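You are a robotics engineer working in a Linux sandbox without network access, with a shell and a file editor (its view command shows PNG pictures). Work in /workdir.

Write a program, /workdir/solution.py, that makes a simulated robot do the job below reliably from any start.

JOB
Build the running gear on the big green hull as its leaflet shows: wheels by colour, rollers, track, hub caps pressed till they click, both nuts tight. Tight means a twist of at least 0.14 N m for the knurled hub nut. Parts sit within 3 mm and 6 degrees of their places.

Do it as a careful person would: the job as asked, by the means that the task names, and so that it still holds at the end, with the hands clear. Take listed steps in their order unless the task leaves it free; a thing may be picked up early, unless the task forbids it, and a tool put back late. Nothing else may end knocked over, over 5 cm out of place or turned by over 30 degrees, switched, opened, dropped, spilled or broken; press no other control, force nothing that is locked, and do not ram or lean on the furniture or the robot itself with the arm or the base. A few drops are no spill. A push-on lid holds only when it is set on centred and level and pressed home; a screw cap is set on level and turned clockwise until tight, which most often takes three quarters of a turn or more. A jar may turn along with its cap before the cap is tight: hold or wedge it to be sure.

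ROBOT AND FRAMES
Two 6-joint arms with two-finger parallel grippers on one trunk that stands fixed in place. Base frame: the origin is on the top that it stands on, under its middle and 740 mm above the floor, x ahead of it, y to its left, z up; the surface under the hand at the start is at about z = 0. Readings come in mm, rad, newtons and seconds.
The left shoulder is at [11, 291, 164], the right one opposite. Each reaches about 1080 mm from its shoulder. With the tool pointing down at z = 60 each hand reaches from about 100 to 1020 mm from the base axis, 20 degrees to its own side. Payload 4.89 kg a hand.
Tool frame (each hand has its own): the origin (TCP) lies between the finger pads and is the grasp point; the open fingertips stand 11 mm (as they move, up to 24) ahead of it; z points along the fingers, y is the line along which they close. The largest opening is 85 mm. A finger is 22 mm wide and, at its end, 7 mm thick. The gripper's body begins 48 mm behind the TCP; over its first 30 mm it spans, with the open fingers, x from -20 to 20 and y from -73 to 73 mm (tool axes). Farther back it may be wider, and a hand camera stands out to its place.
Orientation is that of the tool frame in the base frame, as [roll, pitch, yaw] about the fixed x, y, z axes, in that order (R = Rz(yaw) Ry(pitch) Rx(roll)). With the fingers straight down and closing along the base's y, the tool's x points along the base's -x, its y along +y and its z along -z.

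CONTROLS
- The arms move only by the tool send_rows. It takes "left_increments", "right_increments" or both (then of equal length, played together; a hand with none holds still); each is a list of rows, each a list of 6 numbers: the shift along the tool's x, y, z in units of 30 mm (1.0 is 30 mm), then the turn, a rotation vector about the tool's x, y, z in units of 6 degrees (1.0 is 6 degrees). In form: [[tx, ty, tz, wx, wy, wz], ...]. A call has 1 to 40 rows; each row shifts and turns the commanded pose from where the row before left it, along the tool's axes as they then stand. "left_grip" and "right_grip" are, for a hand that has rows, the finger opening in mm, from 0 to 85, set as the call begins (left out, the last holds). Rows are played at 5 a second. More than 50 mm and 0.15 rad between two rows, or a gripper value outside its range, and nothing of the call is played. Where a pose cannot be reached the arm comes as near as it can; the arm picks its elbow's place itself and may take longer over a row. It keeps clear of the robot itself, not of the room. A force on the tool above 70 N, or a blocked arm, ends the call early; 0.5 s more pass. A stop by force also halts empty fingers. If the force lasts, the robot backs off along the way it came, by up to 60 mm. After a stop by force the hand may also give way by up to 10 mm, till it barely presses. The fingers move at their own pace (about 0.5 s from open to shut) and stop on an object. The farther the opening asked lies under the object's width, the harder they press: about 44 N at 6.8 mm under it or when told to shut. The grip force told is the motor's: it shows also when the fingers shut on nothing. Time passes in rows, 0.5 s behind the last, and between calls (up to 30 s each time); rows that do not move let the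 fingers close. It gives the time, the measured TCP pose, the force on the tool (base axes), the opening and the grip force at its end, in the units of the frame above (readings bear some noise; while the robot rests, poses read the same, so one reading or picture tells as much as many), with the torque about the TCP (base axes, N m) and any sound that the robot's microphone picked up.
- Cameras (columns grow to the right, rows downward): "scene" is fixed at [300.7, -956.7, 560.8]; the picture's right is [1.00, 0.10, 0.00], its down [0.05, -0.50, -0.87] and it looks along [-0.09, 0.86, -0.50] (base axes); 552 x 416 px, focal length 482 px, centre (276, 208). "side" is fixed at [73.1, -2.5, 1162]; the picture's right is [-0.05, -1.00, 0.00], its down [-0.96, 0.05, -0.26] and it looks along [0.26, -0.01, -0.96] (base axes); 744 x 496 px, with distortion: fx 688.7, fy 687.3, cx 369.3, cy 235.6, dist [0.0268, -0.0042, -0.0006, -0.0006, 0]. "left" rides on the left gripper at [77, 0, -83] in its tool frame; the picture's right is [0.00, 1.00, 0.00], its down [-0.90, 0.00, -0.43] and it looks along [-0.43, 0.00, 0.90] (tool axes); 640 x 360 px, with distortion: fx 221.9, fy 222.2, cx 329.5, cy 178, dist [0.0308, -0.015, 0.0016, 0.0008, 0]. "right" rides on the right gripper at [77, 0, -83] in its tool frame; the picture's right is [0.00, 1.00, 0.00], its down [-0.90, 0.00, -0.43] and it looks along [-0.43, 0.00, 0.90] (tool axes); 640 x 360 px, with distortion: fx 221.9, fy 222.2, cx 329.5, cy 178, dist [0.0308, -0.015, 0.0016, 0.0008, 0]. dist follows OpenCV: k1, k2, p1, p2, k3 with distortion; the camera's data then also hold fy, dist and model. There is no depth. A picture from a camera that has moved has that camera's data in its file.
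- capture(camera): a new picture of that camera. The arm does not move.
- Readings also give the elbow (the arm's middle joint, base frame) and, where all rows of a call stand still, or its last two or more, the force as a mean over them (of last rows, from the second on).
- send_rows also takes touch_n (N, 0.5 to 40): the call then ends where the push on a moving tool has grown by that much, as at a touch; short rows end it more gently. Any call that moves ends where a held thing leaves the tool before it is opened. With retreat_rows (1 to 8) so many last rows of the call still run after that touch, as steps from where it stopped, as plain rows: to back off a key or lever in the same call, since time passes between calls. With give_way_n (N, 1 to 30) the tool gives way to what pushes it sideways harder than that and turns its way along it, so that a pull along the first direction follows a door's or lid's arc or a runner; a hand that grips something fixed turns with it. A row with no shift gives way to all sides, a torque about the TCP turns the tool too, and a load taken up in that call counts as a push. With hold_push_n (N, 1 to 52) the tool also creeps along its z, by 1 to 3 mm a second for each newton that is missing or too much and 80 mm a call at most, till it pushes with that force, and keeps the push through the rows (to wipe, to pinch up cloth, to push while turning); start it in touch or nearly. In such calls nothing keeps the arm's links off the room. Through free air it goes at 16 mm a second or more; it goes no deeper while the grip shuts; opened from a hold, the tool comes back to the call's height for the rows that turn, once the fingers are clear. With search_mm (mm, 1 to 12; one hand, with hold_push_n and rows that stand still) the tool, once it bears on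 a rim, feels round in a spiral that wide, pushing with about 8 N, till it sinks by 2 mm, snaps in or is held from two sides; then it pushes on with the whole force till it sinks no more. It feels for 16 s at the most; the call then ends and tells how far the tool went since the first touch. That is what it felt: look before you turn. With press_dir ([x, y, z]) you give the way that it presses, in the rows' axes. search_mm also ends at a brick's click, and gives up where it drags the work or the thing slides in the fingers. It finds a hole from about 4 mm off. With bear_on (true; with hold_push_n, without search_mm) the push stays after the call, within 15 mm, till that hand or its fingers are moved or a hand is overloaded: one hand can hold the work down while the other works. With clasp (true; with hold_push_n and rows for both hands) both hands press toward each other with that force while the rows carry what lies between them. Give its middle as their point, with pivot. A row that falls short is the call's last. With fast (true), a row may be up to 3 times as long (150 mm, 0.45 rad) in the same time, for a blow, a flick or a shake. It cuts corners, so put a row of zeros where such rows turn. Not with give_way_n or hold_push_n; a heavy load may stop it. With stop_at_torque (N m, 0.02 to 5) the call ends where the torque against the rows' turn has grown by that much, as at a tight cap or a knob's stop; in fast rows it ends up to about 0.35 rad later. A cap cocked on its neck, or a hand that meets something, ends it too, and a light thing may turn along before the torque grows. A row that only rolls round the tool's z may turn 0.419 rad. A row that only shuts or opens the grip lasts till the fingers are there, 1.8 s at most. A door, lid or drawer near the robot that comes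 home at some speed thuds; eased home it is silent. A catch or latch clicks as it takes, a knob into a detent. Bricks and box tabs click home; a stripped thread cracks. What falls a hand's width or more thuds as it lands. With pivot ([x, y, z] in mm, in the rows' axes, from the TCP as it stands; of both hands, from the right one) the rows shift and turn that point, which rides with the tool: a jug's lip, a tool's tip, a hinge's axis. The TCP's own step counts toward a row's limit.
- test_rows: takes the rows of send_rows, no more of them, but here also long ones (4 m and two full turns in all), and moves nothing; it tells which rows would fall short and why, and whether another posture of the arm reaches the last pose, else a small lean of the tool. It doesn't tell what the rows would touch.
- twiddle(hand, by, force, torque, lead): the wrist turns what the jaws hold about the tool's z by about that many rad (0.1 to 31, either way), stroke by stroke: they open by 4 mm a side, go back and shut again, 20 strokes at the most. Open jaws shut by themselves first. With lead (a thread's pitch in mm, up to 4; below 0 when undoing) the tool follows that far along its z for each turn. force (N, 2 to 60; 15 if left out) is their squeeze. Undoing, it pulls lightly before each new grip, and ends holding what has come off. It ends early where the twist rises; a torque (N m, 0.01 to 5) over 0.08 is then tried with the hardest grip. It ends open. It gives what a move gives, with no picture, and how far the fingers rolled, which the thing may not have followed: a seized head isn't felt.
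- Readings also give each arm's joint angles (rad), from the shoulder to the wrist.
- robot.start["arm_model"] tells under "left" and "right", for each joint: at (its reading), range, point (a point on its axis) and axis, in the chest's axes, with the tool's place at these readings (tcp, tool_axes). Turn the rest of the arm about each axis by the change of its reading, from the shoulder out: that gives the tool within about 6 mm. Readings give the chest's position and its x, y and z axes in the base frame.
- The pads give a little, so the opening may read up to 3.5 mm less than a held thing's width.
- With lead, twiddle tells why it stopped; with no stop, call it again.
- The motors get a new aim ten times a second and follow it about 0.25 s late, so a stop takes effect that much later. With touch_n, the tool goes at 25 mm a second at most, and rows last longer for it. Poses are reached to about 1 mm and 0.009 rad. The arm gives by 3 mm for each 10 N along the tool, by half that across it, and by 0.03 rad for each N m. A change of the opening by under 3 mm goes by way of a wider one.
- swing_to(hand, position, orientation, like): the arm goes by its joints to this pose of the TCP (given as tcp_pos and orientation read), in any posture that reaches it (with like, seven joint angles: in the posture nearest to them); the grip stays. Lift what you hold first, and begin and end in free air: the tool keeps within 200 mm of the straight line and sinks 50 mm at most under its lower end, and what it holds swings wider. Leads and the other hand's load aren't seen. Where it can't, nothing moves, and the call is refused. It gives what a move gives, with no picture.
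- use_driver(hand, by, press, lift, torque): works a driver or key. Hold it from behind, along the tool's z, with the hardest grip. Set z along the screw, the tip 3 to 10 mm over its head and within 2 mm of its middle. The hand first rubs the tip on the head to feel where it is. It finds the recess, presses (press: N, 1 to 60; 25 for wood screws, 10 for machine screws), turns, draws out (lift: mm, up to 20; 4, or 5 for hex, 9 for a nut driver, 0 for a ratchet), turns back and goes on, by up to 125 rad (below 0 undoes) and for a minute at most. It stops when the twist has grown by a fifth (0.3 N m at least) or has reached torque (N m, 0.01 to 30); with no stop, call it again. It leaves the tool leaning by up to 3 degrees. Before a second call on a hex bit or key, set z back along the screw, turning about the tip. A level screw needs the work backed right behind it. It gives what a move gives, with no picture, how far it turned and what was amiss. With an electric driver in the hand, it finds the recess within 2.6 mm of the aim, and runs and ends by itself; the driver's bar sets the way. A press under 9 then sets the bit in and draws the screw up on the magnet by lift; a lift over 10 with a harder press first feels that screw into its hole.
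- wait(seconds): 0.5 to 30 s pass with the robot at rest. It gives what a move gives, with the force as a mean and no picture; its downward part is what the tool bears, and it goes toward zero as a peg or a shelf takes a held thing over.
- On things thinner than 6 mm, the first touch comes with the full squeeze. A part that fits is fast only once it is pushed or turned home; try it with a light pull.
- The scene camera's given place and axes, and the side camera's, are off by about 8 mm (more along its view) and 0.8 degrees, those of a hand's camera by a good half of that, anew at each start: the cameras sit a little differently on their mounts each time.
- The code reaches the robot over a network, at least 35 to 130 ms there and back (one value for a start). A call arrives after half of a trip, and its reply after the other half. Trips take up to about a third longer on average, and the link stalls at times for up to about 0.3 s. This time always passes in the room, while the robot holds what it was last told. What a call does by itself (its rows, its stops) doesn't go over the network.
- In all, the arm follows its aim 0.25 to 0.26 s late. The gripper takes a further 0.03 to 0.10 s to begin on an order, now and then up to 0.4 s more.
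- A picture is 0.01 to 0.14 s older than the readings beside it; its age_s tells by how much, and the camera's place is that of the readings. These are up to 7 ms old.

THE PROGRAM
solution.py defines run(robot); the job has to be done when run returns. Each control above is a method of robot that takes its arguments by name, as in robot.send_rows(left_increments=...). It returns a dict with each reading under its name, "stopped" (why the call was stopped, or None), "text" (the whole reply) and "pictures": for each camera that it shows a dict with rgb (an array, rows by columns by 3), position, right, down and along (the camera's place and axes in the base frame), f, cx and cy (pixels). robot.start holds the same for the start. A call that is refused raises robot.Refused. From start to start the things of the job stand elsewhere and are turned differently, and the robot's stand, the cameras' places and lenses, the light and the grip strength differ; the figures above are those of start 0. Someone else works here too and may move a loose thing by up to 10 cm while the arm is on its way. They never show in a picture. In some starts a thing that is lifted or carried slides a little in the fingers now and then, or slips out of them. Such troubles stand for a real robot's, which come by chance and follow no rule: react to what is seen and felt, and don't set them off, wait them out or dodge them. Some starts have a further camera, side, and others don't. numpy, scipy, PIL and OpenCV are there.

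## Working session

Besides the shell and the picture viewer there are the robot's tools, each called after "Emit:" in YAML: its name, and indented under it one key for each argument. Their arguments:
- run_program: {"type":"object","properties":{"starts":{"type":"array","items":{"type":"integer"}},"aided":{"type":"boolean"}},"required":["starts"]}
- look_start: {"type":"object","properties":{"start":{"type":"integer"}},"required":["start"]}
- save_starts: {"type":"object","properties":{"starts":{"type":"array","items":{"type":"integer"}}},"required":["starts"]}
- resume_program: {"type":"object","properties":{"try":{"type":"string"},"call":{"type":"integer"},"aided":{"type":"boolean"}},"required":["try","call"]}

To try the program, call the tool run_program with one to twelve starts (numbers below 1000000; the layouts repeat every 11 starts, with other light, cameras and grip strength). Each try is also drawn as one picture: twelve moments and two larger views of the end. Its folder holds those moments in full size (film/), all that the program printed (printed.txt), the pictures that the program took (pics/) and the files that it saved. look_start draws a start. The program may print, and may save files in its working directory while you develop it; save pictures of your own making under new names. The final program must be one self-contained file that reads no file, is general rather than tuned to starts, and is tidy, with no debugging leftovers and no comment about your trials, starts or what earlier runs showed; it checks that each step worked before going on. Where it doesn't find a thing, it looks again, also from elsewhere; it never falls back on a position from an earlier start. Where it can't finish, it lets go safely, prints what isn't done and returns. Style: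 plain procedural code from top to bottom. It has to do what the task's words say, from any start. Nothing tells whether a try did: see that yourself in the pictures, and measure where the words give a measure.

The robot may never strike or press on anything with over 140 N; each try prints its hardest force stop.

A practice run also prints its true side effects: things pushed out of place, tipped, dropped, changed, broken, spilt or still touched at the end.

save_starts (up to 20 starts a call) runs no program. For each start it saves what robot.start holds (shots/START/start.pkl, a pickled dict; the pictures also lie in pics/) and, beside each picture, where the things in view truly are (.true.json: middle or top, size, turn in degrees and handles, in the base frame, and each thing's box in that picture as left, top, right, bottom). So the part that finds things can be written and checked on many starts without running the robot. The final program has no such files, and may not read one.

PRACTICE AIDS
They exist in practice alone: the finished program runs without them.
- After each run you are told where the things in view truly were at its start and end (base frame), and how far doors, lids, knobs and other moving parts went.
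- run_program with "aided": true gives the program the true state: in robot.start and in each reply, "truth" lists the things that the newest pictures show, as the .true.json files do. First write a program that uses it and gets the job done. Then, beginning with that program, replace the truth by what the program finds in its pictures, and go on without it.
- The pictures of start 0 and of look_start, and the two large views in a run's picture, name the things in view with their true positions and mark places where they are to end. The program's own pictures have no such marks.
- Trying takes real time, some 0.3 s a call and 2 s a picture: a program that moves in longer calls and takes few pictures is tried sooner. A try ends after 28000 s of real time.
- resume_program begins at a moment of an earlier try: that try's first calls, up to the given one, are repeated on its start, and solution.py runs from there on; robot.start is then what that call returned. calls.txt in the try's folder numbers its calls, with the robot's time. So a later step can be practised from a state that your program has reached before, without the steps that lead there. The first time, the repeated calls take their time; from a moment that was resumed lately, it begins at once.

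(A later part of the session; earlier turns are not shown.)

```bash
cd /workdir; sed -n 400,745p dev/p5_job.py
```

```text
def tipped(held):
    """The held part counted as tipped one step, from upside down to lying or from lying to upright."""
    tilt = LYING_TILT[SHAPE_OF[held['kind']]] if held['tilt'] == 180 else 0
    before, after = ([0, 0, middle_height(make_thing(held['kind'], [0, 0, 0], 0, t))] for t in (held['tilt'], tilt))
    place = turn('y', tilt - held['tilt']) @ (held['pose'][:3] - before) + after
    return dict(held, tilt=tilt, pose=np.r_[place, 0, held['pose'][4] + tilt - held['tilt'], 0])


# ---------------------------------------------------------------- putting down and fitting

def pose_for(held, at, yaw):
    """The tool's pose that stands the held thing upright at this place, turned by this yaw."""
    return np.r_[to_base(np.r_[at[:2], yaw], held['pose'][:3]) + [0, 0, at[2]], held['pose'][3:] + [yaw, 0, 0]]


def plan_turn(job, target, enough):
    """The yaw of the held thing at which the hand has most room to set it at the target, or None."""
    held, hand = job['held'], job['hand']
    yaws = np.arange(-240, 241, 10.)
    if held['kind'] == 'track' or is_lying(held):
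        yaws = target['yaw'] + 360 * np.arange(-1, 2)
    poses, gap = np.array([pose_for(held, target['at'], yaw) for yaw in yaws]), gap_now(job) + RELEASE
    room = np.min([clearance(job, hand, raised(poses, height), min(gap, 85)) for height in (0, 20, 45)], axis=0)
    merit = np.minimum(room, 10) - abs(poses[:, 3] - pose_now(job)[3]) / 90 - abs(poses[:, 3] - 20) / 60
    if held['kind'] == 'nut' and target['at'][2] > 0:
        merit -= abs(poses[:, 3] - NUT_YAW * MIRROR[hand]) / 5 + 99 * (room < enough)
    return yaws[merit.argmax()] if room[merit.argmax()] > enough else None


def free_spots(job):
    """Places for the held thing on the open table, where the right hand can grip it easily; the nearest first."""
    held, yaw = job['held'], 0
    if held['kind'] == 'track':
        yaw = job['bench'][2] + 180 * round((pose_now(job)[3] - held['pose'][3]) / 180)
    else:
        held = dict(held, pose=np.array([0, 0, 30, 0, 0, 0.]))
    places = to_base(job['bench'], all_of(np.arange(-260, -80, 20), np.arange(-380, 400, 20), [0]))
    poses = np.array([pose_for(held, at, yaw) for at in places])
    room = clearance(job, 'right', poses, 85, held=held)
    merit = np.minimum(room, 22) - np.linalg.norm(poses[:, :2] - pose_now(job)[:2], axis=1) / 50
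    return [dict(make_thing(held['kind'], places[k], turned, held['tilt']), names=[held['kind']], match=.8, range=200)
            for k in np.argsort(-merit)[:60] if room[k] > 8 for turned in (LYING_YAWS if is_lying(held) else [yaw])]


def foot_height(job):
    return pose_now(job)[2] - job['held']['pose'][2]


def lower(job, depth, touch, stride=5):
    """Goes straight down until the push has grown by touch newtons.  Returns whether it did."""
    return bool(glide(job, raised(pose_now(job), -depth), stride, touch_n=touch))


def let_go(job):
    """Opens the fingers a little and draws the hand straight up."""
    job['held'], job['exit'] = None, raised(pose_now(job), 45)
    set_grip(job, gap_now(job) + RELEASE)
    back_out(job)


def put_down(job):
    """Sets the held thing on the open table; one that is not yet upright, where there is room to tip it."""
    held, spots = job['held'], free_spots(job)
    for enough, spot in [(enough, spot) for enough in (6, 0) for spot in spots]:
        yaw = plan_turn(job, spot, enough)
        if yaw is None:
            continue
        spot = dict(spot, yaw=yaw)
        if enough and spot['tilt'] and best_grasp(job, spot, *TIPPING_STYLE[:3])['room'] < TIPPING_STYLE[3] + 1:
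            continue
        if travel(job, raised(pose_for(held, spot['at'], yaw), 40)):
            job['exit'] = pose_now(job)
            if not lower(job, 50, 3, 2):
                raise Trouble('the %s did not meet the table' % held['kind'])
            dev(job, 'put', foot=foot_height(job), at=spot['at'])
            let_go(job)
            job['loose'].append(spot)
            return
    raise Trouble('there is no room to put the %s down' % held['kind'])


def check_over_hull(job):
    """Measures the hull and the thing in the fingers in one picture.  Returns whether the hull was there."""
    view, held = look(job), job['held']
    hull, share = place_hull(job, [view])
    view = mounted(dict(view, arms=view['arms'][:-1]), view['mount'])
    pose, met = fit_held(held, view, [1, .3, .3, .001, .3, .001], (3, 1.5, 1.5))
    dev(job, 'over', dhull=hull - job['hull'], share=share, dheld=pose - held['pose'], met=met)
    if met < .4 and held['kind'] != 'track' and suspect_fall(job, held['kind']):
        raise Trouble('the %s does not sit right in the fingers' % held['kind'])
    if met > .5 and held['kind'] != 'track' and abs(pose - held['pose']).max() < 1.5:
        held['pose'] = pose
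    if share > .38:
        job['hull'] = hull
    return share > .38


def push(job, force, rows, **options):
    """Presses straight down with a steady force; a force below zero pulls up."""
    way = -np.sign(force) * tool_axes(pose_now(job))[2]
    return play(job, rows, hold_push_n=abs(force), press_dir=way.tolist(), **options)


def slide_on(job, home, tip):
    """Slides a wheel or a roller down its pin, feeling for the hole if it stands on the tip."""
    lower(job, foot_height(job) - home + 3, 9)
    dev(job, 'touch', foot=foot_height(job))
    if foot_height(job) > home + 2:
        push(job, 9, STILL * 8)
        dev(job, 'push', foot=foot_height(job))
    if foot_height(job) > tip - 3:
        push(job, 8, STILL * 2, search_mm=4)
        dev(job, 'search', foot=foot_height(job))
    return foot_height(job) < home + SLIDE


def lay_track(job, home):
    """Lowers the track round the wheels onto their flanges."""
    lower(job, foot_height(job) - home + 3, 4, 3)
    dev(job, 'touch', foot=foot_height(job))
    if foot_height(job) > home + 3:
        push(job, 6, STILL * 8)
        dev(job, 'push', foot=foot_height(job))
    return foot_height(job) < home + SLIDE


def has_clicked(job):
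    """Whether the cap was heard to snap on, and not to spring off since."""
    return job['heard'].rfind('snap') > job['heard'].rfind('pop')


def press_cap(job, home):
    """Presses the cap on its axle, feeling for the hole if it stands on the tip."""
    job['heard'] = ''
    lower(job, foot_height(job) - home + 3, 4, 2)
    dev(job, 'touch', foot=foot_height(job))
    push(job, 8, STILL * 5)
    on_axle = foot_height(job) < home + 3.5
    push(job, 18, STILL * 5)
    dev(job, 'push', foot=foot_height(job))
    if not on_axle and not has_clicked(job):
        push(job, 8, STILL * 5, search_mm=4)
        push(job, 18, STILL * 5)
        dev(job, 'search', foot=foot_height(job))
    return on_axle or has_clicked(job)


def click_cap(job, step):
    """Presses with shut fingertips on a cap that has not clicked, or that sprang off again as it was let go."""
    over = np.r_[at_home(job, step)['at'][:2], step[2] + 25 + fingertip(0), pose_now(job)[3], 0, 0]
    for force in (18, 28, 40):
        if not has_clicked(job) and travel(job, over, 0):
            job['exit'] = over
            lower(job, 20, 4, 3)
            push(job, force, STILL * 5)
            dev(job, 'thumb', z=pose_now(job)[2] - fingertip(0))
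            back_out(job)
    if not has_clicked(job):
        raise Trouble('the cap did not click')


def start_nut(job, home):
    """Turns the nut onto the thread and tries it with a light pull."""
    lower(job, foot_height(job) - home, 4, 3)
    dev(job, 'touch', foot=foot_height(job))
    axis = (-job['held']['pose'][:3] @ tool_axes(job['held']['pose'])).tolist()
    push(job, 4, [[0, 0, 0, 0, 0, 2.5]] * 14, pivot=axis)
    dev(job, 'turned', foot=foot_height(job))
    height = foot_height(job)
    push(job, -3, STILL * 16)
    dev(job, 'pull', foot=foot_height(job))
    return foot_height(job) < height + 4


def tighten_nut(job, step):
    """Takes a new hold of the started nut and turns it on until the wrist feels that it is tight."""
    height = NUT_STARTED + FINGERTIP_HEIGHT['nut'] + fingertip(WIDTH['nut'])
    grip = np.r_[at_home(job, step)['at'][:2], height, (NUT_YAW - 90) * MIRROR[job['hand']], 0, 0]
    job['exit'] = raised(grip, 45)
    glide(job, raised(grip, 20))
    settle(job, raised(grip, 20), .6)
    if glide(job, grip, 5, touch_n=6):
        raise Trouble('the fingers did not get round the nut')
    settle(job, grip, .6)
    for torque in NUT_TORQUES:
        reply = act(job, 'twiddle', hand=job['hand'], by=30, force=15, torque=torque, lead=1)
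        dev(job, 'twiddle', z=pose_now(job)[2] - height, text=str(reply['stopped']))
        job['exit'], sunk = raised(pose_now(job), 45), height - pose_now(job)[2]
        if 'rose to the torque asked for' in reply['text'] and sunk > 2:
            return back_out(job)
        if sunk > 6:
            glide(job, raised(pose_now(job), sunk - 5))
    raise Trouble('the nut did not get tight')


def along_front(job, goal):
    """Corners that lead to a goal over the hull from its front, so that a part is not carried along over the work."""
    start = pose_now(job)
    (x, first), last = to_frame(job['hull'], start[:2]), to_frame(job['hull'], goal[:2])[1]
    if abs(first) < 220 and x < 60:
        return []
    first = np.clip(first, -270, 270)
    ys = np.linspace(first, last, 2 + int(abs(last - first) / 190))
    turns = np.linspace(start[3:], goal[3:], len(ys) + 1)[1:]
    return list(np.c_[to_base(job['hull'], all_of([FRONT_LANE], ys, [goal[2]])), turns])


def go_over(job, step, hover):
    """Carries the held part over its place, measures the hull from there and returns the part's yaw."""
    for _ in range(2):
        yaw = plan_turn(job, at_home(job, step), .5)
        goal = None if yaw is None else raised(pose_for(job['held'], at_home(job, step)['at'], yaw), hover)
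        if goal is None or not travel(job, goal, via=along_front(job, goal)):
            raise Trouble('there is no way to the place of the %s' % step[0])
        if check_over_hull(job):
            return yaw + wrap(job['hull'][2] - yaw) * (step[0] == 'track')
        find_hull(job)
    raise Trouble('the hull could not be measured')


def fit_part(job, step):
    """Sets the held part on its place and lets go of it there."""
    kind, _, home = step
    held, tip = job['held'], PIN_TOP if kind == 'roller' else AXLE_TOP
    hover = AXLE_TOP - home + (38 if kind in ('track', 'nut') else 20)
    for _ in range(3):
        yaw, target = go_over(job, step, hover), at_home(job, step)
        seat = pose_for(held, target['at'], yaw)
        job['exit'] = raised(seat, hover)
        start = raised(seat, hover - 10 if kind == 'track' else tip + SLIDE - home)
        glide(job, start, 10)
        settle(job, start, .5)
        dev(job, 'set', miss=pose_now(job) - start)
        if kind == 'nut':
            done = start_nut(job, home)
        elif kind == 'cap':
            done = press_cap(job, home)
        elif kind == 'track':
            done = lay_track(job, home)
        else:
            done = slide_on(job, home, tip)
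        if done:
            dev(job, 'done', miss=pose_now(job) - seat)
            let_go(job)
            return
        job['exit'] = raised(pose_now(job), seat[2] + hover - pose_now(job)[2])
        back_out(job)
    raise Trouble('the %s did not go on' % kind)


def stays_home(job, step):
    """Whether the camera shows the part on its place, now that the hand has left it."""
    thing, pose = at_home(job, step), pose_now(job)
    for turned in (0, 50, -50):
        if not turned or travel(job, pose + [0, 0, 15, turned, 0, 0]):
            view = look(job)
            edges = thing_edges(thing, view)
            edges = edges[~behind_posts(hull_posts(job), view['place'], edges[:, :3], -.5)]
            shift, share = fit_outline([(view, edges)], lambda shift, points: points + shift, [.7] * 3, (2, 1.5))
            dev(job, 'home', shift=shift, share=share)
            if share > .42:
                return True
    return False


def can_fit(job, step):
    """Whether the part, as it is held, can be set on its place."""
    upright = not job['held']['tilt'] and abs(job['held']['pose'][4]) < (2 if step[0] == 'nut' else 32)
    return upright and plan_turn(job, at_home(job, step), 1) is not None


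def recover(job):
    """Gets the hand clear and empty after something went wrong, and looks where it has been."""
    back_out(job)
    if job['held']:
        put_down(job)
    elif job['hand'] in job['mounts']:
        set_grip(job, 45)
        note_parts(job, look(job))


def do_step(job, step):
    """Fits one part.  A part that can only be gripped awkwardly is first put down in the open."""
    troubled = False
    for _ in range(12):
        try:
            if troubled:
                recover(job)
            troubled = False
            pick_up(job, step[0])
            if not can_fit(job, step):
                put_down(job)
                continue
            fit_part(job, step)
            if step[0] in ('cap', 'nut') or stays_home(job, step):
                return
            raise Trouble('the %s did not stay on its place' % step[0])
        except Trouble as trouble:
            print('Trying again: %s.' % trouble)
            dev(job, 'trouble')
            suspect_fall(job, step[0])
            troubled = True
    raise Trouble('the %s could not be fitted' % step[0])


def clear_away(job):
    """Puts down what the hand may still hold and takes it away from the work."""
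    for _ in range(3):
        try:
            if job['held'] or job['exit'] is not None:
                recover(job)
            return park(job, job['hand'])
        except Trouble as trouble:
            print('While clearing away: %s.' % trouble)


def run(robot):
    """Surveys the table, follows the leaflet's steps in their order and takes the hands away."""
    job = dict(robot=robot,
               now=robot.start,  # the latest readings
               heard='',  # the sounds since the last cap was set on
               hand='right',  # the working hand
               mounts={},  # the correction of each calibrated camera
               hull=None,  # the hull's frame as last measured
               bench=None,  # its frame at the survey, by which the things round it are placed
               loose=[],  # the parts seen on the table
               fallen={},  # for each shape, the kind of part that may have fallen over
               fitted=[],  # the steps that are done
               held=None,  # the part in the fingers, with the tool's pose in its frame
               exit=None,  # the pose that leads out of a narrow place
               blocked=[])  # grips that could not be reached
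    try:
        survey(job)
        for step in STEPS:
            do_step(job, step)
            if step[0] == 'cap':
                click_cap(job, step)
            if step[0] == 'nut':
                tighten_nut(job, step)
            job['fitted'].append(step)
            dev(job, 'left')
    except Trouble as trouble:
        print('Stopped: %s.' % trouble)
    clear_away(job)
    left = [step[0] for step in STEPS if step not in job['fitted']]
    print('Not fitted: %s.' % ', '.join(left) if left else 'The running gear is built.')
```

```bash
cd /workdir; ls runs/026_start74 runs/026_start78; cat runs/026_start74/printed.txt; cat runs/026_start78/printed.txt; wc -l runs/026_start74/calls.txt runs/026_start78/calls.txt; head -c 1500 runs/026_start74/calls.txt; cat dev/x_dev.py; cat dev/e11.py; cat dev/build.sh
```

```text
runs/026_start74:
calls.txt
film
film.png
pics
printed.txt
solution.py

runs/026_start78:
calls.txt
film
film.png
pics
printed.txt
solution.py
Trying again: the fingers did not close on the green wheel.
The running gear is built.
Trying again: the cap slipped out of the fingers.
The running gear is built.
  542 runs/026_start74/calls.txt
  567 runs/026_start78/calls.txt
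 1109 total
1 0.2 s test_rows
2 2.8 s send_rows
3 2.9 s test_rows
4 7.5 s send_rows
5 7.6 s capture
6 8.2 s test_rows
7 9.9 s send_rows
8 10.0 s capture
9 10.7 s test_rows
10 13.8 s send_rows
11 13.9 s capture
12 14.0 s test_rows
13 16.2 s send_rows
14 16.3 s capture
15 16.4 s test_rows
16 19.2 s send_rows
17 19.2 s capture
18 19.4 s test_rows
19 21.5 s send_rows
20 21.6 s capture
21 22.0 s test_rows
22 24.1 s send_rows
23 24.2 s capture
24 24.3 s test_rows
25 27.1 s send_rows
26 27.2 s capture
27 27.3 s test_rows
28 29.5 s send_rows
29 29.5 s capture
30 29.6 s test_rows
31 32.8 s send_rows
32 32.9 s capture
33 33.1 s test_rows
34 34.6 s send_rows
35 34.7 s capture
36 34.8 s test_rows
37 36.4 s send_rows
38 36.5 s capture
39 36.6 s test_rows
40 38.4 s send_rows
41 38.4 s capture
42 38.6 s test_rows
43 40.4 s send_rows
44 40.5 s capture
45 40.6 s test_rows
46 42.2 s send_rows
47 42.2 s capture
48 42.3 s test_rows
49 44.9 s send_rows
50 45.0 s capture
51 45.1 s test_rows
52 47.9 s send_rows
53 48.9 s send_rows
54 48.9 s capture
55 49.0 s test_rows
56 50.4 s send_rows
57 50.5 s capture
58 74.5 s test_rows
59 74.6 s test_rows
60 80.4 s send_rows
61 80.5 s test_rows
62 80.6 s capture
63 82.5 s send_rows
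64 85.7 s send_rows
65 86.9 s send_rows
66 88.1 s send_rows
67 89.2 s send_rows
68 90.4 s send_rows
69 91.6 s send_rows
70 93.4 s send_rows
71 93.7 s test_rows
72 96.8 s send_rows
73 96.9 s capture
74 98.4 s send_rows
75 99.6 s send_rows
76 100.8 s send_rows
77 102.0 s send_rows
78 103.2 s sen

# ================= development only
import pickle, time, traceback, copy
np.set_printoptions(precision=1, suppress=True, linewidth=200)
LOG, TEXT, JOB = [], [], {}


def state(job):
    return copy.deepcopy({k: v for k, v in job.items() if k not in ('robot', 'now')})


def plain(r):
    return {k: v for k, v in r.items() if k not in ('pictures', 'arm_model')}


def dev(job, tag, **k):
    h = job['hand']; r = job['now']
    if 'grasp' in k:
        g = k['grasp']; k = dict(kind=g['thing']['kind'][:5], at=g['thing']['at'][:2], ch=g['choice'][:5].round(), tilt=g['thing']['tilt'], room=g['room'], len=int(g['length']), hand=g['hand'][0])
    TEXT.append('c%d t%.0f %d %s %s F%s M%s g%.1f %s %s' % (JOB['n'], r['time'], len(job['fitted']), (job['held'] or {}).get('kind', ''), tag, r[h + '_ft_force'], r[h + '_moment'], r[h + '_finger_gap'],
                ' '.join('%s=%s' % (a, '%.2f' % b if isinstance(b, float) else b) for a, b in k.items()), r.get('heard', '')))
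    JOB['bad'] = JOB.get('bad', 0) + (tag == 'trouble')
    if JOB['bad'] > 9 or r['time'] > JOB['t0'] + 1800: raise RuntimeError('dev abort')
    if tag in ('shut', 'trouble') or tag == 'left' and len(job['fitted']) > 17:
        JOB['tag'] = tag; look(job)


class Spy:
    def __init__(self, robot):
        self.robot, self.start, self.Refused = robot, robot.start, robot.Refused

    def __getattr__(self, name):
        def call(**k):
            t = time.time(); r = getattr(self.robot, name)(**k); JOB['n'] += 1; JOB['real'][name] = JOB['real'].get(name, 0) + round(time.time() - t, 1)
            if name == 'capture':
                pic = dict(r['pictures'][k['camera']]); pic['rgb'] = cv2.imencode('.png', pic['rgb'])[1]
                job = JOB['job']; tag = JOB.pop('tag', None) or [f.name for f in traceback.extract_stack() if f.name not in ('look', 'call', 'tour', 'dev')][-1]
                LOG.append(dict(tag=tag, hand=k['camera'], pic=pic, r=plain(job['now']), job=state(job), n=JOB['n'], truth=r.get('truth')))
            elif name == 'test_rows':
                if 'every row is in reach' not in r['text']: TEXT.append('c%d test: %s' % (JOB['n'], r['text'][:300]))
            else:
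                extra = {a: b for a, b in r.items() if not a.startswith(('left', 'right', 'chest', 'truth', 'pict', 'text', 'time', 'stopped', 'arm_m', 'head', 'hardest', 'stops so'))}
                if [e for e in extra if 'went since' not in e] or r['stopped'] and 'as was asked' not in r['stopped']: TEXT.append('c%d   ! %s %s' % (JOB['n'], str(r['stopped'])[:110], extra))
                JOB.setdefault('calls', []).append((JOB['n'], name, k, plain(r)))
            return r
        return call


def act(job, control, _act=act, **k):
    JOB['job'] = job
    return _act(job, control, **k)


def print(*a, _print=print):
    TEXT.append('>>> ' + ' '.join(map(str, a)))
    if not str(a[0]).startswith('Trying'): _print(*a)


def run(robot, _run=run):
    JOB.clear(); LOG.clear(); TEXT.clear(); JOB.update(n=0, t0=robot.start['time'], real={}); t = time.time()
    try:
        _run(Spy(robot))
    except Exception:
        TEXT.append(traceback.format_exc()[-1500:]); print('CRASH')
    finally:
        if 'job' in JOB: TEXT.append('hull %s bench %s' % (JOB['job']['hull'], JOB['job']['bench']))
        TEXT.append('real %.0f cpu %.0f %s' % (time.time() - t, time.process_time(), {a: round(b) for a, b in JOB['real'].items()}))
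        pickle.dump(LOG, open('log.pkl', 'wb')); pickle.dump(JOB.get('calls'), open('calls.pkl', 'wb')); open('log.txt', 'w').write('\n'.join(TEXT) + '\n')


def run(robot):
    job = dict(robot=Spy(robot), now=robot.start, hand='right', heard='', mounts={}, hull=None, bench=None, fitted=STEPS[:3], loose=[], fallen={}, held=None, exit=None, blocked=[])
    JOB.update(n=0, t0=robot.start['time'], real={}); out = open('probe.txt', 'w')
    def P(*a): out.write(' '.join(map(str, a)) + '\n'); out.flush()
    def st(tag): P('  ', tag, pose_now(job), job['now']['right_ft_force'], job['now']['right_moment'], job['now']['stopped'] and job['now']['stopped'][:40])
    try:
        glide(job, raised(pose_now(job), 100))
        survey(job)
        for force in (3, 6, 10):
            th = [t for t in job['loose'] if t['kind'] == 'dark wheel'][0]; P('wheel', th['at'], 'force', force)
            press = plan_pull(job, th); P(press['choice'], press['room'], press['pull'], press['pose'])
            travel(job, press['pose'] + press['length'] * press['direction'], 0)
            seen = confirm(job, th); P('seen', seen and seen['at'])
            checked = rate_grasps(job, seen, 'right', 0, press['choice'][None], 1)[0]
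            go_onto(job, checked); st('onto'); lower(job, 9, 3, 2); st('touch'); JOB['tag'] = 'touch'; look(job)
            pull = press['pull'] / np.linalg.norm(press['pull']) * 5
            for k in range(4):
                push(job, force, rows_along(np.array([pose_now(job), pose_now(job) + pull])) + STILL); st('pull'); JOB['tag'] = 'pull'; look(job)
            glide(job, raised(pose_now(job), 12), 5); job['exit'] = pose_now(job) + 60 * press['direction']; back_out(job)
            job['loose'] = [t for t in job['loose'] if t['kind'] != 'dark wheel']; note_parts(job, look(job))
        P([t['at'] for t in job['loose'] if t['kind'] == 'dark wheel'])
    except Exception:
        P(traceback.format_exc())
    out.close(); pickle.dump(LOG, open('log.pkl', 'wb')); pickle.dump(JOB.get('calls'), open('calls.pkl', 'wb')); open('log.txt', 'w').write('\n'.join(TEXT) + '\n')
#!/bin/bash
# build.sh dev|final
cd /workdir
if [ "$1" = final ]; then cat dev/p[0-9]_*.py | grep -v '^ *dev(job' > solution.py; else cat dev/p[0-9]_*.py dev/x_dev.py $2 > solution.py; fi
python3 -c "import ast;ast.parse(open('solution.py').read())" && wc -l solution.py
```

```bash
cd /workdir; dev/build.sh dev
```

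```text
1868 solution.py
```

Emit:
run_program:
  starts: [74,78]

```text
start 74: the program ran to its end; ended at 1052 s after 570 calls; force stops 2, the hardest at 70 N; side effects: none; picture: runs/028_start74/film.png
truly, at the start (base frame, mm): road wheel middle [343.0, -170.0, 10.0], turned -99.0 degrees; road wheel middle [190.0, -289.0, 10.0], turned -76.0 degrees; road wheel middle [417.0, -146.0, 10.0], turned -115.0 degrees; road wheel middle [434.0, -225.0, 10.0], turned -102.0 degrees; road wheel middle [300.0, -233.0, 10.0], turned -87.0 degrees; road wheel middle [225.0, -163.0, 10.0], turned 20.0 degrees; idler wheel middle [561.0, -201.0, 10.0], turned -78.0 degrees; toothed drive wheel middle [485.0, -73.0, 10.0], turned 65.0 degrees; return roller middle [467.0, -809.0, 10.0], turned -56.0 degrees; return roller middle [285.0, -774.0, 10.0], turned 167.0 degrees; return roller middle [491.0, -873.0, 10.0], turned 27.0 degrees; moulded track middle [273.0, -477.0, 9.0], turned -91.0 degrees; hub cap middle [126.0, -779.0, 6.0], turned 50.0 degrees; hub cap middle [195.0, -847.0, 6.0], turned 156.0 degrees; hub cap middle [265.0, -857.0, 6.0], turned -122.0 degrees; hub cap middle [283.0, -736.0, 6.0], turned 140.0 degrees
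truly, at the end (base frame, mm): road wheel middle [384.0, -386.0, 162.0], turned -73.0 degrees; road wheel middle [383.0, -591.0, 162.0], turned 2.0 degrees; road wheel middle [383.0, -642.0, 162.0], turned -68.0 degrees; road wheel middle [383.0, -540.0, 162.0], turned -52.0 degrees; road wheel middle [384.0, -438.0, 162.0], turned -24.0 degrees; road wheel middle [384.0, -489.0, 162.0], turned 86.0 degrees; idler wheel middle [406.0, -341.0, 162.0], turned -61.0 degrees; toothed drive wheel middle [404.0, -688.0, 162.0], turned 84.0 degrees; return roller middle [415.0, -413.0, 162.0], turned -57.0 degrees; return roller middle [414.0, -616.0, 162.0], turned -115.0 degrees; return roller middle [414.0, -515.0, 162.0], turned 21.0 degrees; moulded track middle [395.0, -514.0, 163.0], turned -90.0 degrees; hub cap middle [383.0, -591.0, 178.0], turned 73.0 degrees; hub cap middle [383.0, -540.0, 178.0], turned 176.0 degrees; hub cap middle [383.0, -642.0, 178.0], turned -102.0 degrees; hub cap middle [384.0, -387.0, 178.0], turned 142.0 degrees
The running gear is built.

start 78: the program ran to its end; ended at 1128 s after 591 calls; force stops 2, the hardest at 70 N; side effects: none; picture: runs/028_start78/film.png
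truly, at the start (base frame, mm): road wheel middle [174.0, -258.0, 10.0], turned -92.0 degrees; road wheel middle [149.0, -183.0, 10.0], turned 165.0 degrees; road wheel middle [290.0, -205.0, 10.0], turned -90.0 degrees; road wheel middle [417.0, -253.0, 10.0], turned -98.0 degrees; road wheel middle [353.0, -265.0, 10.0], turned -92.0 degrees; road wheel middle [151.0, -93.0, 10.0], turned 59.0 degrees; idler wheel middle [547.0, -252.0, 10.0], turned 2.0 degrees; toothed drive wheel middle [423.0, -100.0, 10.0], turned -159.0 degrees; return roller middle [304.0, -746.0, 10.0], turned -95.0 degrees; return roller middle [405.0, -804.0, 10.0], turned -21.0 degrees; return roller middle [362.0, -763.0, 10.0], turned -28.0 degrees; moulded track middle [240.0, -513.0, 9.0], turned -91.0 degrees; hub cap middle [155.0, -633.0, 6.0], turned -171.0 degrees; hub cap middle [96.0, -771.0, 6.0], turned -124.0 degrees; hub cap middle [150.0, -726.0, 6.0], turned 95.0 degrees; hub cap middle [278.0, -810.0, 6.0], turned 69.0 degrees
truly, at the end (base frame, mm): road wheel middle [383.0, -540.0, 162.0], turned -93.0 degrees; road wheel middle [382.0, -591.0, 162.0], turned 110.0 degrees; road wheel middle [383.0, -489.0, 162.0], turned -141.0 degrees; road wheel middle [383.0, -387.0, 162.0], turned -107.0 degrees; road wheel middle [383.0, -438.0, 162.0], turned 7.0 degrees; road wheel middle [382.0, -642.0, 162.0], turned 98.0 degrees; idler wheel middle [405.0, -341.0, 162.0], turned 62.0 degrees; toothed drive wheel middle [404.0, -688.0, 162.0], turned -179.0 degrees; return roller middle [413.0, -616.0, 162.0], turned -93.0 degrees; return roller middle [414.0, -413.0, 162.0], turned -23.0 degrees; return roller middle [414.0, -515.0, 162.0], turned -68.0 degrees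; moulded track middle [393.0, -515.0, 163.0], turned -90.0 degrees; hub cap middle [382.0, -643.0, 178.0], turned -151.0 degrees; hub cap middle [382.0, -591.0, 178.0], turned -103.0 degrees; hub cap middle [383.0, -489.0, 180.0], turned 116.0 degrees; hub cap middle [383.0, -387.0, 178.0], turned 69.0 degrees
The running gear is built.
```

```bash
cd /workdir; for s in 74 78; do echo == $s; grep -a '   ! ' runs/028_start$s/log.txt | grep -av "snap\|rose to\|{'heard" | cut -c1-220 | head -12; grep -a '>>>' runs/028_start$s/log.txt | cut -c1-150; done
```

```text
== 74
c318   ! stopped in row 16 (right hand): the force on the tool passed its limit at 70 N (the readings are from after th {}
c319   ! stopped in row 5 (right hand): the force on the tool passed its limit at 70 N (the readings are from after the {}
c534   ! None {'fingers rolled': 19.199, 'strokes': 7}
c565   ! None {'fingers rolled': 20.071, 'strokes': 7}
>>> Trying again: the fingers did not close on the cap.
>>> The running gear is built.
== 78
c322   ! stopped in row 26 (right hand): the force on the tool passed its limit at 70 N (the readings are from after th {}
c323   ! stopped in row 5 (right hand): the force on the tool passed its limit at 70 N (the readings are from after the {}
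c528   ! None {'fingers rolled': 19.199, 'strokes': 7}
c585   ! None {'fingers rolled': 20.071, 'strokes': 7}
>>> The running gear is built.
```

```bash
cd /workdir; grep -a '^c3[0-3][0-9] ' runs/028_start74/log.txt | cut -c1-230; echo; grep -a '^c3[0-3][0-9] ' runs/028_start78/log.txt | cut -c1-230; cat dev/cl.py
```

```text
c301 t412 10  home F[0.2, 0.0, 0.5] M[-0.01, -0.01, 0.01] g24.1 shift=[-0.1 -0.4  0.2] share=0.76 
c301 t412 11  left F[0.2, 0.0, 0.5] M[-0.01, -0.01, 0.01] g24.1  
c304 t416 11  plan F[0.1, 0.6, -0.3] M[0.0, 0.01, 0.03] g85.4 kind=track at=[ 273.4 -476.8] ch=[-91.  20.   0.   0.   0.] tilt=0 room=13.23 len=60 hand=r 
c316 t435 11 track shut F[0.0, -0.3, 0.2] M[-0.02, 0.01, 0.0] g66.0 kind=track at=[ 273.4 -476.8] ch=[-91.  20.   0.   0.   0.] tilt=0 room=13.23 len=60 hand=r 
c318   ! stopped in row 16 (right hand): the force on the tool passed its limit at 70 N (the readings are from after th {}
c319   ! stopped in row 5 (right hand): the force on the tool passed its limit at 70 N (the readings are from after the {}
c323 test: right hand would fall short: row 5, 6 (row 5: the arm would meet the robot's body; short by 6.0 mm and 0.0 rad; another posture of the arm reaches the last pose)
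c329 t456 11 track over F[0.7, -0.8, -1.4] M[0.02, 0.01, 0.01] g66.0 dhull=[ 0.8 -1.5 -0.1] share=0.73 dheld=[-0.3  0.   0.9  0.  -0.  -0. ] met=0.74 
c331 t459 11 track set F[-0.9, -0.4, -2.1] M[-0.02, -0.02, 0.0] g66.0 miss=[ 0.3  0.3  0.8  0.2  0.2 -0. ] 
c332 t464 11 track touch F[-0.4, 0.8, 0.7] M[-0.02, 0.06, 0.01] g66.0 foot=154.60 
c332 t464 11 track done F[-0.4, 0.8, 0.7] M[-0.02, 0.06, 0.01] g66.0 miss=[ 0.9 -0.3  1.1  0.1 -0.2 -0.1] 
c335 t467 11  home F[-0.1, -0.4, -1.1] M[0.01, 0.02, 0.0] g73.8 shift=[ 0.7  0.4 -0.4] share=0.64 
c335 t467 12  left F[-0.1, -0.4, -1.1] M[0.01, 0.02, 0.0] g73.8  
c335 t467 12  plan F[-0.1, -0.4, -1.1] M[0.01, 0.02, 0.0] g73.8 kind=cap at=[ 283.1 -736.5] ch=[0. 0. 0. 0. 0.] tilt=0 room=13.01 len=60 hand=r 

c303 t434 10 roller set F[1.0, -0.6, -0.4] M[-0.02, 0.04, 0.03] g16.2 miss=[-1.   0.3 -0.  -0.   0.4 -0.2] 
c304 t436 10 roller touch F[2.8, 1.0, 1.1] M[0.03, -0.09, -0.02] g16.2 foot=165.27 
c305 t438 10 roller push F[4.2, 0.9, 1.8] M[0.06, -0.12, 0.02] g16.2 foot=158.57 
c305 t438 10 roller done F[4.2, 0.9, 1.8] M[0.06, -0.12, 0.02] g16.2 miss=[-1.3 -0.6  6.6  0.1 -0.2 -0.1] 
c308 t441 10  home F[-0.2, 0.3, -0.2] M[0.01, 0.02, -0.02] g24.1 shift=[-0.1 -0.5 -0.1] share=0.81 
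c308 t441 11  left F[-0.2, 0.3, -0.2] M[0.01, 0.02, -0.02] g24.1  
c311 t445 11  plan F[0.5, 0.0, 0.1] M[-0.01, 0.02, 0.0] g85.3 kind=track at=[ 240.4 -512.6] ch=[-91.  30.   0.   0.   0.] tilt=0 room=13.18 len=60 hand=r 
c320 t461 11 track shut F[-0.6, -0.5, -0.3] M[-0.04, 0.01, 0.02] g65.8 kind=track at=[ 240.4 -512.6] ch=[-91.  30.   0.   0.   0.] tilt=0 room=13.18 len=60 hand=r 
c322   ! stopped in row 26 (right hand): the force on the tool passed its limit at 70 N (the readings are from after th {}
c323   ! stopped in row 5 (right hand): the force on the tool passed its limit at 70 N (the readings are from after the {}
c327 t477 11 track over F[-0.4, -0.6, -1.0] M[-0.02, 0.02, -0.02] g65.8 dhull=[-0.1 -1.2 -0.3] share=0.68 dheld=[ 0.5 -0.2 -0.1 -0.  -0.5  0. ] met=0.51 
c330 t482 11 track set F[1.0, 0.0, -1.1] M[-0.01, 0.0, -0.02] g65.8 miss=[ 0.5 -0.   0.4 -0.2  0.   0.2] 
c331 t485 11 track touch F[0.3, -0.5, -0.8] M[-0.02, 0.0, 0.0] g65.8 foot=169.40 
c332 t487 11 track push F[-1.4, -0.8, -0.2] M[-0.08, 0.05, -0.23] g65.8 foot=158.20 
c332 t487 11 track done F[-1.4, -0.8, -0.2] M[-0.08, 0.05, -0.23] g65.8 miss=[ 0.8  0.2  4.7 -0.5 -0.1 -0.1] 
c335 t490 11  home F[-0.8, 0.1, -0.3] M[0.01, 0.03, 0.01] g73.8 shift=[ 0.4  0.6 -0.5] share=0.72 
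c335 t490 12  left F[-0.8, 0.1, -0.3] M[0.01, 0.03, 0.01] g73.8  
c335 t490 12  plan F[-0.8, 0.1, -0.3] M[0.01, 0.03, 0.01] g73.8 kind=cap at=[ 279.2 -809.5] ch=[0. 0. 0. 0. 0.] tilt=0 room=13.01 len=60 hand=r 
# cl.py run a b [text] : the calls a..b
import sys,pickle,numpy as np
exec(open('/workdir/dev/off.py').read());np.set_printoptions(precision=1)
for n,name,k,r in pickle.load(open('/workdir/runs/%s/calls.pkl'%sys.argv[1],'rb')):
    if int(sys.argv[2])<=n<=int(sys.argv[3]):
        h='left' if 'left_increments' in k or k.get('hand')=='left' else 'right'
        print(n,len(k.get(h+'_increments',[])),{a:b for a,b in k.items() if 'incr' not in a and 'dir' not in a and a!='pivot'} or '',read_pose(r,h),r[h+'_ft_force'],r[h+'_finger_gap'],str(r['stopped'] or '')[:70],' | '.join(l for l in r['text'].split('\n') if not l.startswith(('left_','right_','time','chest','head','stopped','the right tool went')))[:int(sys.argv[4]) if len(sys.argv)>4 else 0])
```

```bash
cd /workdir; grep -a ' cap \| thumb\|snap\|pop' runs/028_start78/log.txt | grep -av 'plan\|over\|done' | cut -c1-190
```

```text
c344 t506 12 cap shut F[-0.2, -0.4, -1.0] M[-0.01, -0.03, -0.03] g16.0 kind=cap at=[ 278.7 -810. ] ch=[0. 0. 0. 0. 0.] tilt=0 room=13.01 len=60 hand=r 
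c353 t519 12 cap set F[0.1, 0.1, -0.6] M[0.03, 0.02, 0.03] g16.0 miss=[ 0.3  0.   0.2 -0.1 -0.1 -0.2] 
c354 t521 12 cap touch F[-2.8, 1.1, -0.4] M[0.08, 0.02, 0.01] g16.0 foot=176.32 
c356   ! None {'heard': 'snap'}
c356 t524 12 cap push F[-5.7, 5.6, 17.6] M[0.16, 0.2, 0.0] g16.0 foot=172.32 snap
c368 t543 13 cap shut F[0.4, 0.7, -0.2] M[0.01, 0.0, 0.0] g15.9 kind=cap at=[ 237.6 -742.4] ch=[0. 0. 0. 0. 0.] tilt=0 room=13.01 len=60 hand=r 
c379 t557 13 cap set F[0.3, -1.2, 0.6] M[0.0, 0.0, -0.01] g15.9 miss=[-0.   0.1 -0.6  0.2  0.4 -0. ] 
c380 t560 13 cap touch F[1.1, -0.2, 0.2] M[0.02, 0.01, 0.01] g15.9 foot=173.42 
c381   ! None {'heard': 'snap'}
c382 t563 13 cap push F[-4.4, 2.1, 18.1] M[0.06, 0.02, -0.02] g15.9 foot=172.12 
c395 t583 14 cap shut F[-0.7, 0.6, 0.0] M[-0.01, -0.01, 0.01] g16.2 kind=cap at=[ 150.6 -725.8] ch=[0. 0. 0. 0. 0.] tilt=0 room=13.01 len=60 hand=r 
c407 t597 14 cap set F[0.3, 0.3, -0.2] M[0.01, 0.0, 0.02] g16.2 miss=[-0.6 -0.3  0.6 -0.   0.2  0.1] 
c408 t599 14 cap touch F[-0.5, 0.4, 0.8] M[0.01, 0.0, 0.0] g16.2 foot=178.80 
c410   ! None {'heard': 'snap'}
c410 t603 14 cap push F[4.2, 2.8, 17.9] M[0.06, -0.11, 0.03] g16.2 foot=172.20 snap
c411   ! None {'heard': 'pop'}
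c415   ! stopped in row 6 (right hand): the force on the tool changed by as much as was asked; the commanded pose now l {'heard': 'snap'}
c416 t611 14  thumb F[-1.3, 1.0, 17.6] M[0.04, 0.02, 0.02] g0.0 z=184.66 
c428 t629 15 cap shut F[-0.5, 0.3, -1.0] M[0.0, 0.02, -0.01] g15.7 kind=cap at=[ 317.2 -888.1] ch=[0. 0. 0. 0. 0.] tilt=0 room=13.01 len=60 hand=r 
c438 t642 15 cap set F[-0.9, -0.7, -0.1] M[0.0, 0.02, -0.06] g15.7 miss=[ 0.9 -0.2 -0.4 -0.2 -0.  -0. ] 
c439 t645 15 cap touch F[0.4, 1.7, -0.3] M[0.02, 0.03, 0.01] g15.7 foot=173.38 
c440   ! None {'heard': 'snap'}
c441 t648 15 cap push F[-2.4, 5.7, 18.5] M[0.17, 0.09, 0.0] g15.7 foot=172.08 
c455 t668 16 cap shut F[0.2, 0.8, -0.8] M[0.01, -0.01, -0.05] g16.1 kind=cap at=[  96.  -770.6] ch=[0. 0. 0. 0. 0.] tilt=0 room=13.01 len=60 hand=r 
c465 t682 16 cap set F[-0.1, -0.5, -0.2] M[-0.01, 0.0, -0.02] g16.1 miss=[ 0.5  0.4 -0.2  0.1 -0.  -0. ] 
c466 t684 16 cap touch F[-0.6, 0.0, 0.4] M[0.01, 0.0, 0.01] g16.1 foot=173.34 
c468   ! None {'heard': 'snap'}
c468 t688 16 cap push F[-3.7, 3.8, 18.2] M[0.11, 0.1, -0.01] g16.1 foot=171.94 snap
c480 t705 17 cap shut F[-0.6, 1.0, -0.9] M[-0.03, 0.0, 0.0] g15.8 kind=cap at=[ 155.6 -632.5] ch=[ 0. 10.  0.  0.  0.] tilt=0 room=11.35 len=60 hand=r 
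c489 t714 17 cap set F[0.3, 0.2, -0.1] M[0.01, 0.0, -0.02] g15.8 miss=[ 0.   0.5 -0.3 -0.2  0.1  0.2] 
c490 t717 17 cap touch F[3.4, 1.3, -0.3] M[0.01, -0.08, -0.02] g15.8 foot=177.14 
c492   ! None {'heard': 'snap'}
c492 t720 17 cap push F[3.8, 3.3, 16.5] M[0.09, -0.08, -0.01] g15.8 foot=172.44 snap
```

```bash
cd /workdir; python3 dev/cl.py 028_start78 405 424 200 | cut -c1-330; echo; python3 dev/cl.py 028_start78 314 329 10 | cut -c1-250; echo;  python3 dev/cl.py 028_start74 312 329 10 | cut -c1-250
```

```text
405 3  [ 383.3 -488.5  217.6   20.     0.1   -0.2] [0.8, 0.2, -0.2] 16.2  right joints allow a turn about the tool's z of: [4.014, -2.094] | stops so far: 2, the hardest at 70 N
406 3  [ 383.3 -488.5  217.6   20.     0.1   -0.2] [0.1, -0.3, -0.7] 16.2  right joints allow a turn about the tool's z of: [4.014, -2.094] | stops so far: 2, the hardest at 70 N
407 3  [ 382.1 -489.2  217.8   20.     0.5    0.1] [0.3, 0.3, -0.2] 16.2  right joints allow a turn about the tool's z of: [4.014, -2.094] | stops so far: 2, the hardest at 70 N
408 12 {'touch_n': 4} [ 380.7 -489.5  206.    20.     0.5    0.1] [-0.5, 0.4, 0.8] 16.2 stopped in row 9 (right hand): the force on the tool changed by as muc right joints allow a turn about the tool's z of: [4.014, -2.094] | stops so far: 2, the hardest at 70 N
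409 5 {'hold_push_n': 8} [ 381.7 -488.9  202.3   20.     0.3    0.1] [3.6, 0.8, 1.5] 16.2  right joints allow a turn about the tool's z of: [4.014, -2.094] | stops so far: 2, the hardest at 70 N
410 5 {'hold_push_n': 18} [ 382.5 -489.1  199.4   20.     0.    -0.1] [4.2, 2.8, 17.9] 16.2  right joints allow a turn about the tool's z of: [4.014, -2.094] | heard: snap | stops so far: 2, the hardest at 70 N
411 2 {'right_grip': 24.2} [ 382.7 -488.8  200.4   20.1    0.    -0.1] [-0.3, -0.2, 0.2] 24.1  right joints allow a turn about the tool's z of: [4.014, -2.094] | heard: pop | stops so far: 2, the hardest at 70 N
412 4  [ 381.9 -489.4  236.6   20.1    0.4    0.3] [-0.1, 0.6, 0.2] 24.1  right joints allow a turn about the tool's z of: [4.014, -2.094] | stops so far: 2, the hardest at 70 N
414 2 {'right_grip': 0.0} [ 383.2 -488.9  222.    19.7    0.     0. ] [0.4, -0.7, 0.4] 0.0  right joints allow a turn about the tool's z of: [4.014, -2.094] | stops so far: 2, the hardest at 70 N
415 8 {'touch_n': 4} [ 382.2 -490.2  209.2   19.7    0.     0. ] [0.9, 0.7, 1.3] 0.0 stopped in row 6 (right hand): the force on the tool changed by as muc right joints allow a turn about the tool's z of: [4.014, -2.094] | heard: snap | stops so far: 2, the hardest at 70 N
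416 5 {'hold_push_n': 18} [ 382.1 -490.2  208.9   19.7   -0.2   -0.3] [-1.3, 1.0, 17.6] 0.0  right joints allow a turn about the tool's z of: [4.014, -2.094] | stops so far: 2, the hardest at 70 N
417 2  [ 384.2 -488.   214.6   20.2    0.3    0.3] [0.3, -0.6, 0.2] 0.0  right joints allow a turn about the tool's z of: [4.014, -2.094] | stops so far: 2, the hardest at 70 N
419 19 {'right_grip': 34.0} [ 318.4 -889.6   86.9    0.1    0.1    0. ] [-0.3, 0.6, 0.1] 33.8  right joints allow a turn about the tool's z of: [4.363, -1.745] | stops so far: 2, the hardest at 70 N
422 3  [ 316.8 -887.4   87.6    0.1    0.1    0. ] [-0.3, 0.0, -0.4] 33.8  right joints allow a turn about the tool's z of: [4.363, -1.745] | stops so far: 2, the hardest at 70 N
423 8 {'touch_n': 6} [ 316.8 -886.9   25.9    0.1    0.1    0. ] [0.5, 0.2, 0.4] 33.8  right joints allow a turn about the tool's z of: [4.363, -1.745] | stops so far: 2, the hardest at 70 N
424 3  [ 316.2 -888.2   26.9   -0.3   -0.2   -0.1] [1.3, -0.4, -0.1] 33.8  right joints allow a turn about the tool's z of: [4.363, -1.745] | stops so far: 2, the hardest at 70 N

314 17 {'right_grip': 85.0} [ 240.7 -544.6   79.2  -90.8   30.     0.1] [0.2, 0.9, 0.1] 85.3  right join
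317 3  [ 239.4 -545.    77.1  -90.8   30.     0.1] [0.1, -0.2, 0.1] 85.3  right join
318 7 {'touch_n': 6} [ 240.9 -513.4   25.3  -90.8   30.     0.1] [-0.3, -0.7, 0.4] 85.3  right join
319 3  [ 240.5 -514.8   25.3  -90.8   30.     0.1] [-0.4, -0.1, -0.4] 85.3  right join
320 2 {'right_grip': 0.0} [ 240.5 -514.9   25.3  -91.    29.9    0.1] [-0.6, -0.5, -0.3] 65.8  right join
322 40  [ 305.8 -411.5   27.9  -92.7   29.5   -0.9] [-2.3, -1.2, 0.6] 65.8 stopped in row 26 (right hand): the force on the tool passed its limit right join
323 40  [ 311.3 -381.7   33.1  -92.8   28.7   -0.7] [-13.7, 0.9, 7.0] 65.8 stopped in row 5 (right hand): the force on the tool passed its limit  right join
326 14  [ 392.8 -516.6  240.7  -90.3   30.2   -0.3] [-0.4, -0.6, -1.0] 65.8  right join
328 2  [ 396.3 -516.6  232.8  -90.3   30.2   -0.3] [-0.2, 0.3, -1.1] 65.8  right join
329 3  [ 394.2 -518.4  233.7  -90.    30.     0.2] [-0.2, 0.5, -0.9] 65.8  right join

312 3  [ 272.9 -476.3   24.5  -91.    19.9   -0.1] [0.5, -0.2, -0.4] 85.4  right join
313 3  [ 272.7 -476.3   25.6  -91.4   20.3   -0. ] [-0.1, -0.2, 0.2] 85.4  right join
314 3  [ 274.2 -475.5   24.3  -91.5   19.9   -0.1] [0.3, -0.5, -0.2] 85.4  right join
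315 3  [ 273.1 -475.6   25.5  -91.    19.8   -0.1] [0.2, -0.4, 0.0] 85.4  right join
316 2 {'right_grip': 0.0} [ 273.2 -475.7   25.8  -91.    19.9   -0.1] [0.0, -0.3, 0.2] 66.0  right join
318 40  [ 305.6 -414.5   26.9  -92.7   19.5   -0.5] [-2.5, -2.6, -0.3] 66.0 stopped in row 16 (right hand): the force on the tool passed its limit right join
319 40  [ 306.3 -389.9   29.1  -94.3   19.5   -1. ] [-1.4, 0.3, -1.5] 66.0 stopped in row 5 (right hand): the force on the tool passed its limit  right join
327 40  [ 335.5 -465.2  398.   -92.3    8.2    0.2] [0.7, 0.4, -1.6] 66.0  right join
328 13  [ 393.  -513.6  244.4  -90.1   19.8    0.2] [0.7, -0.8, -1.4] 66.0  right join
```

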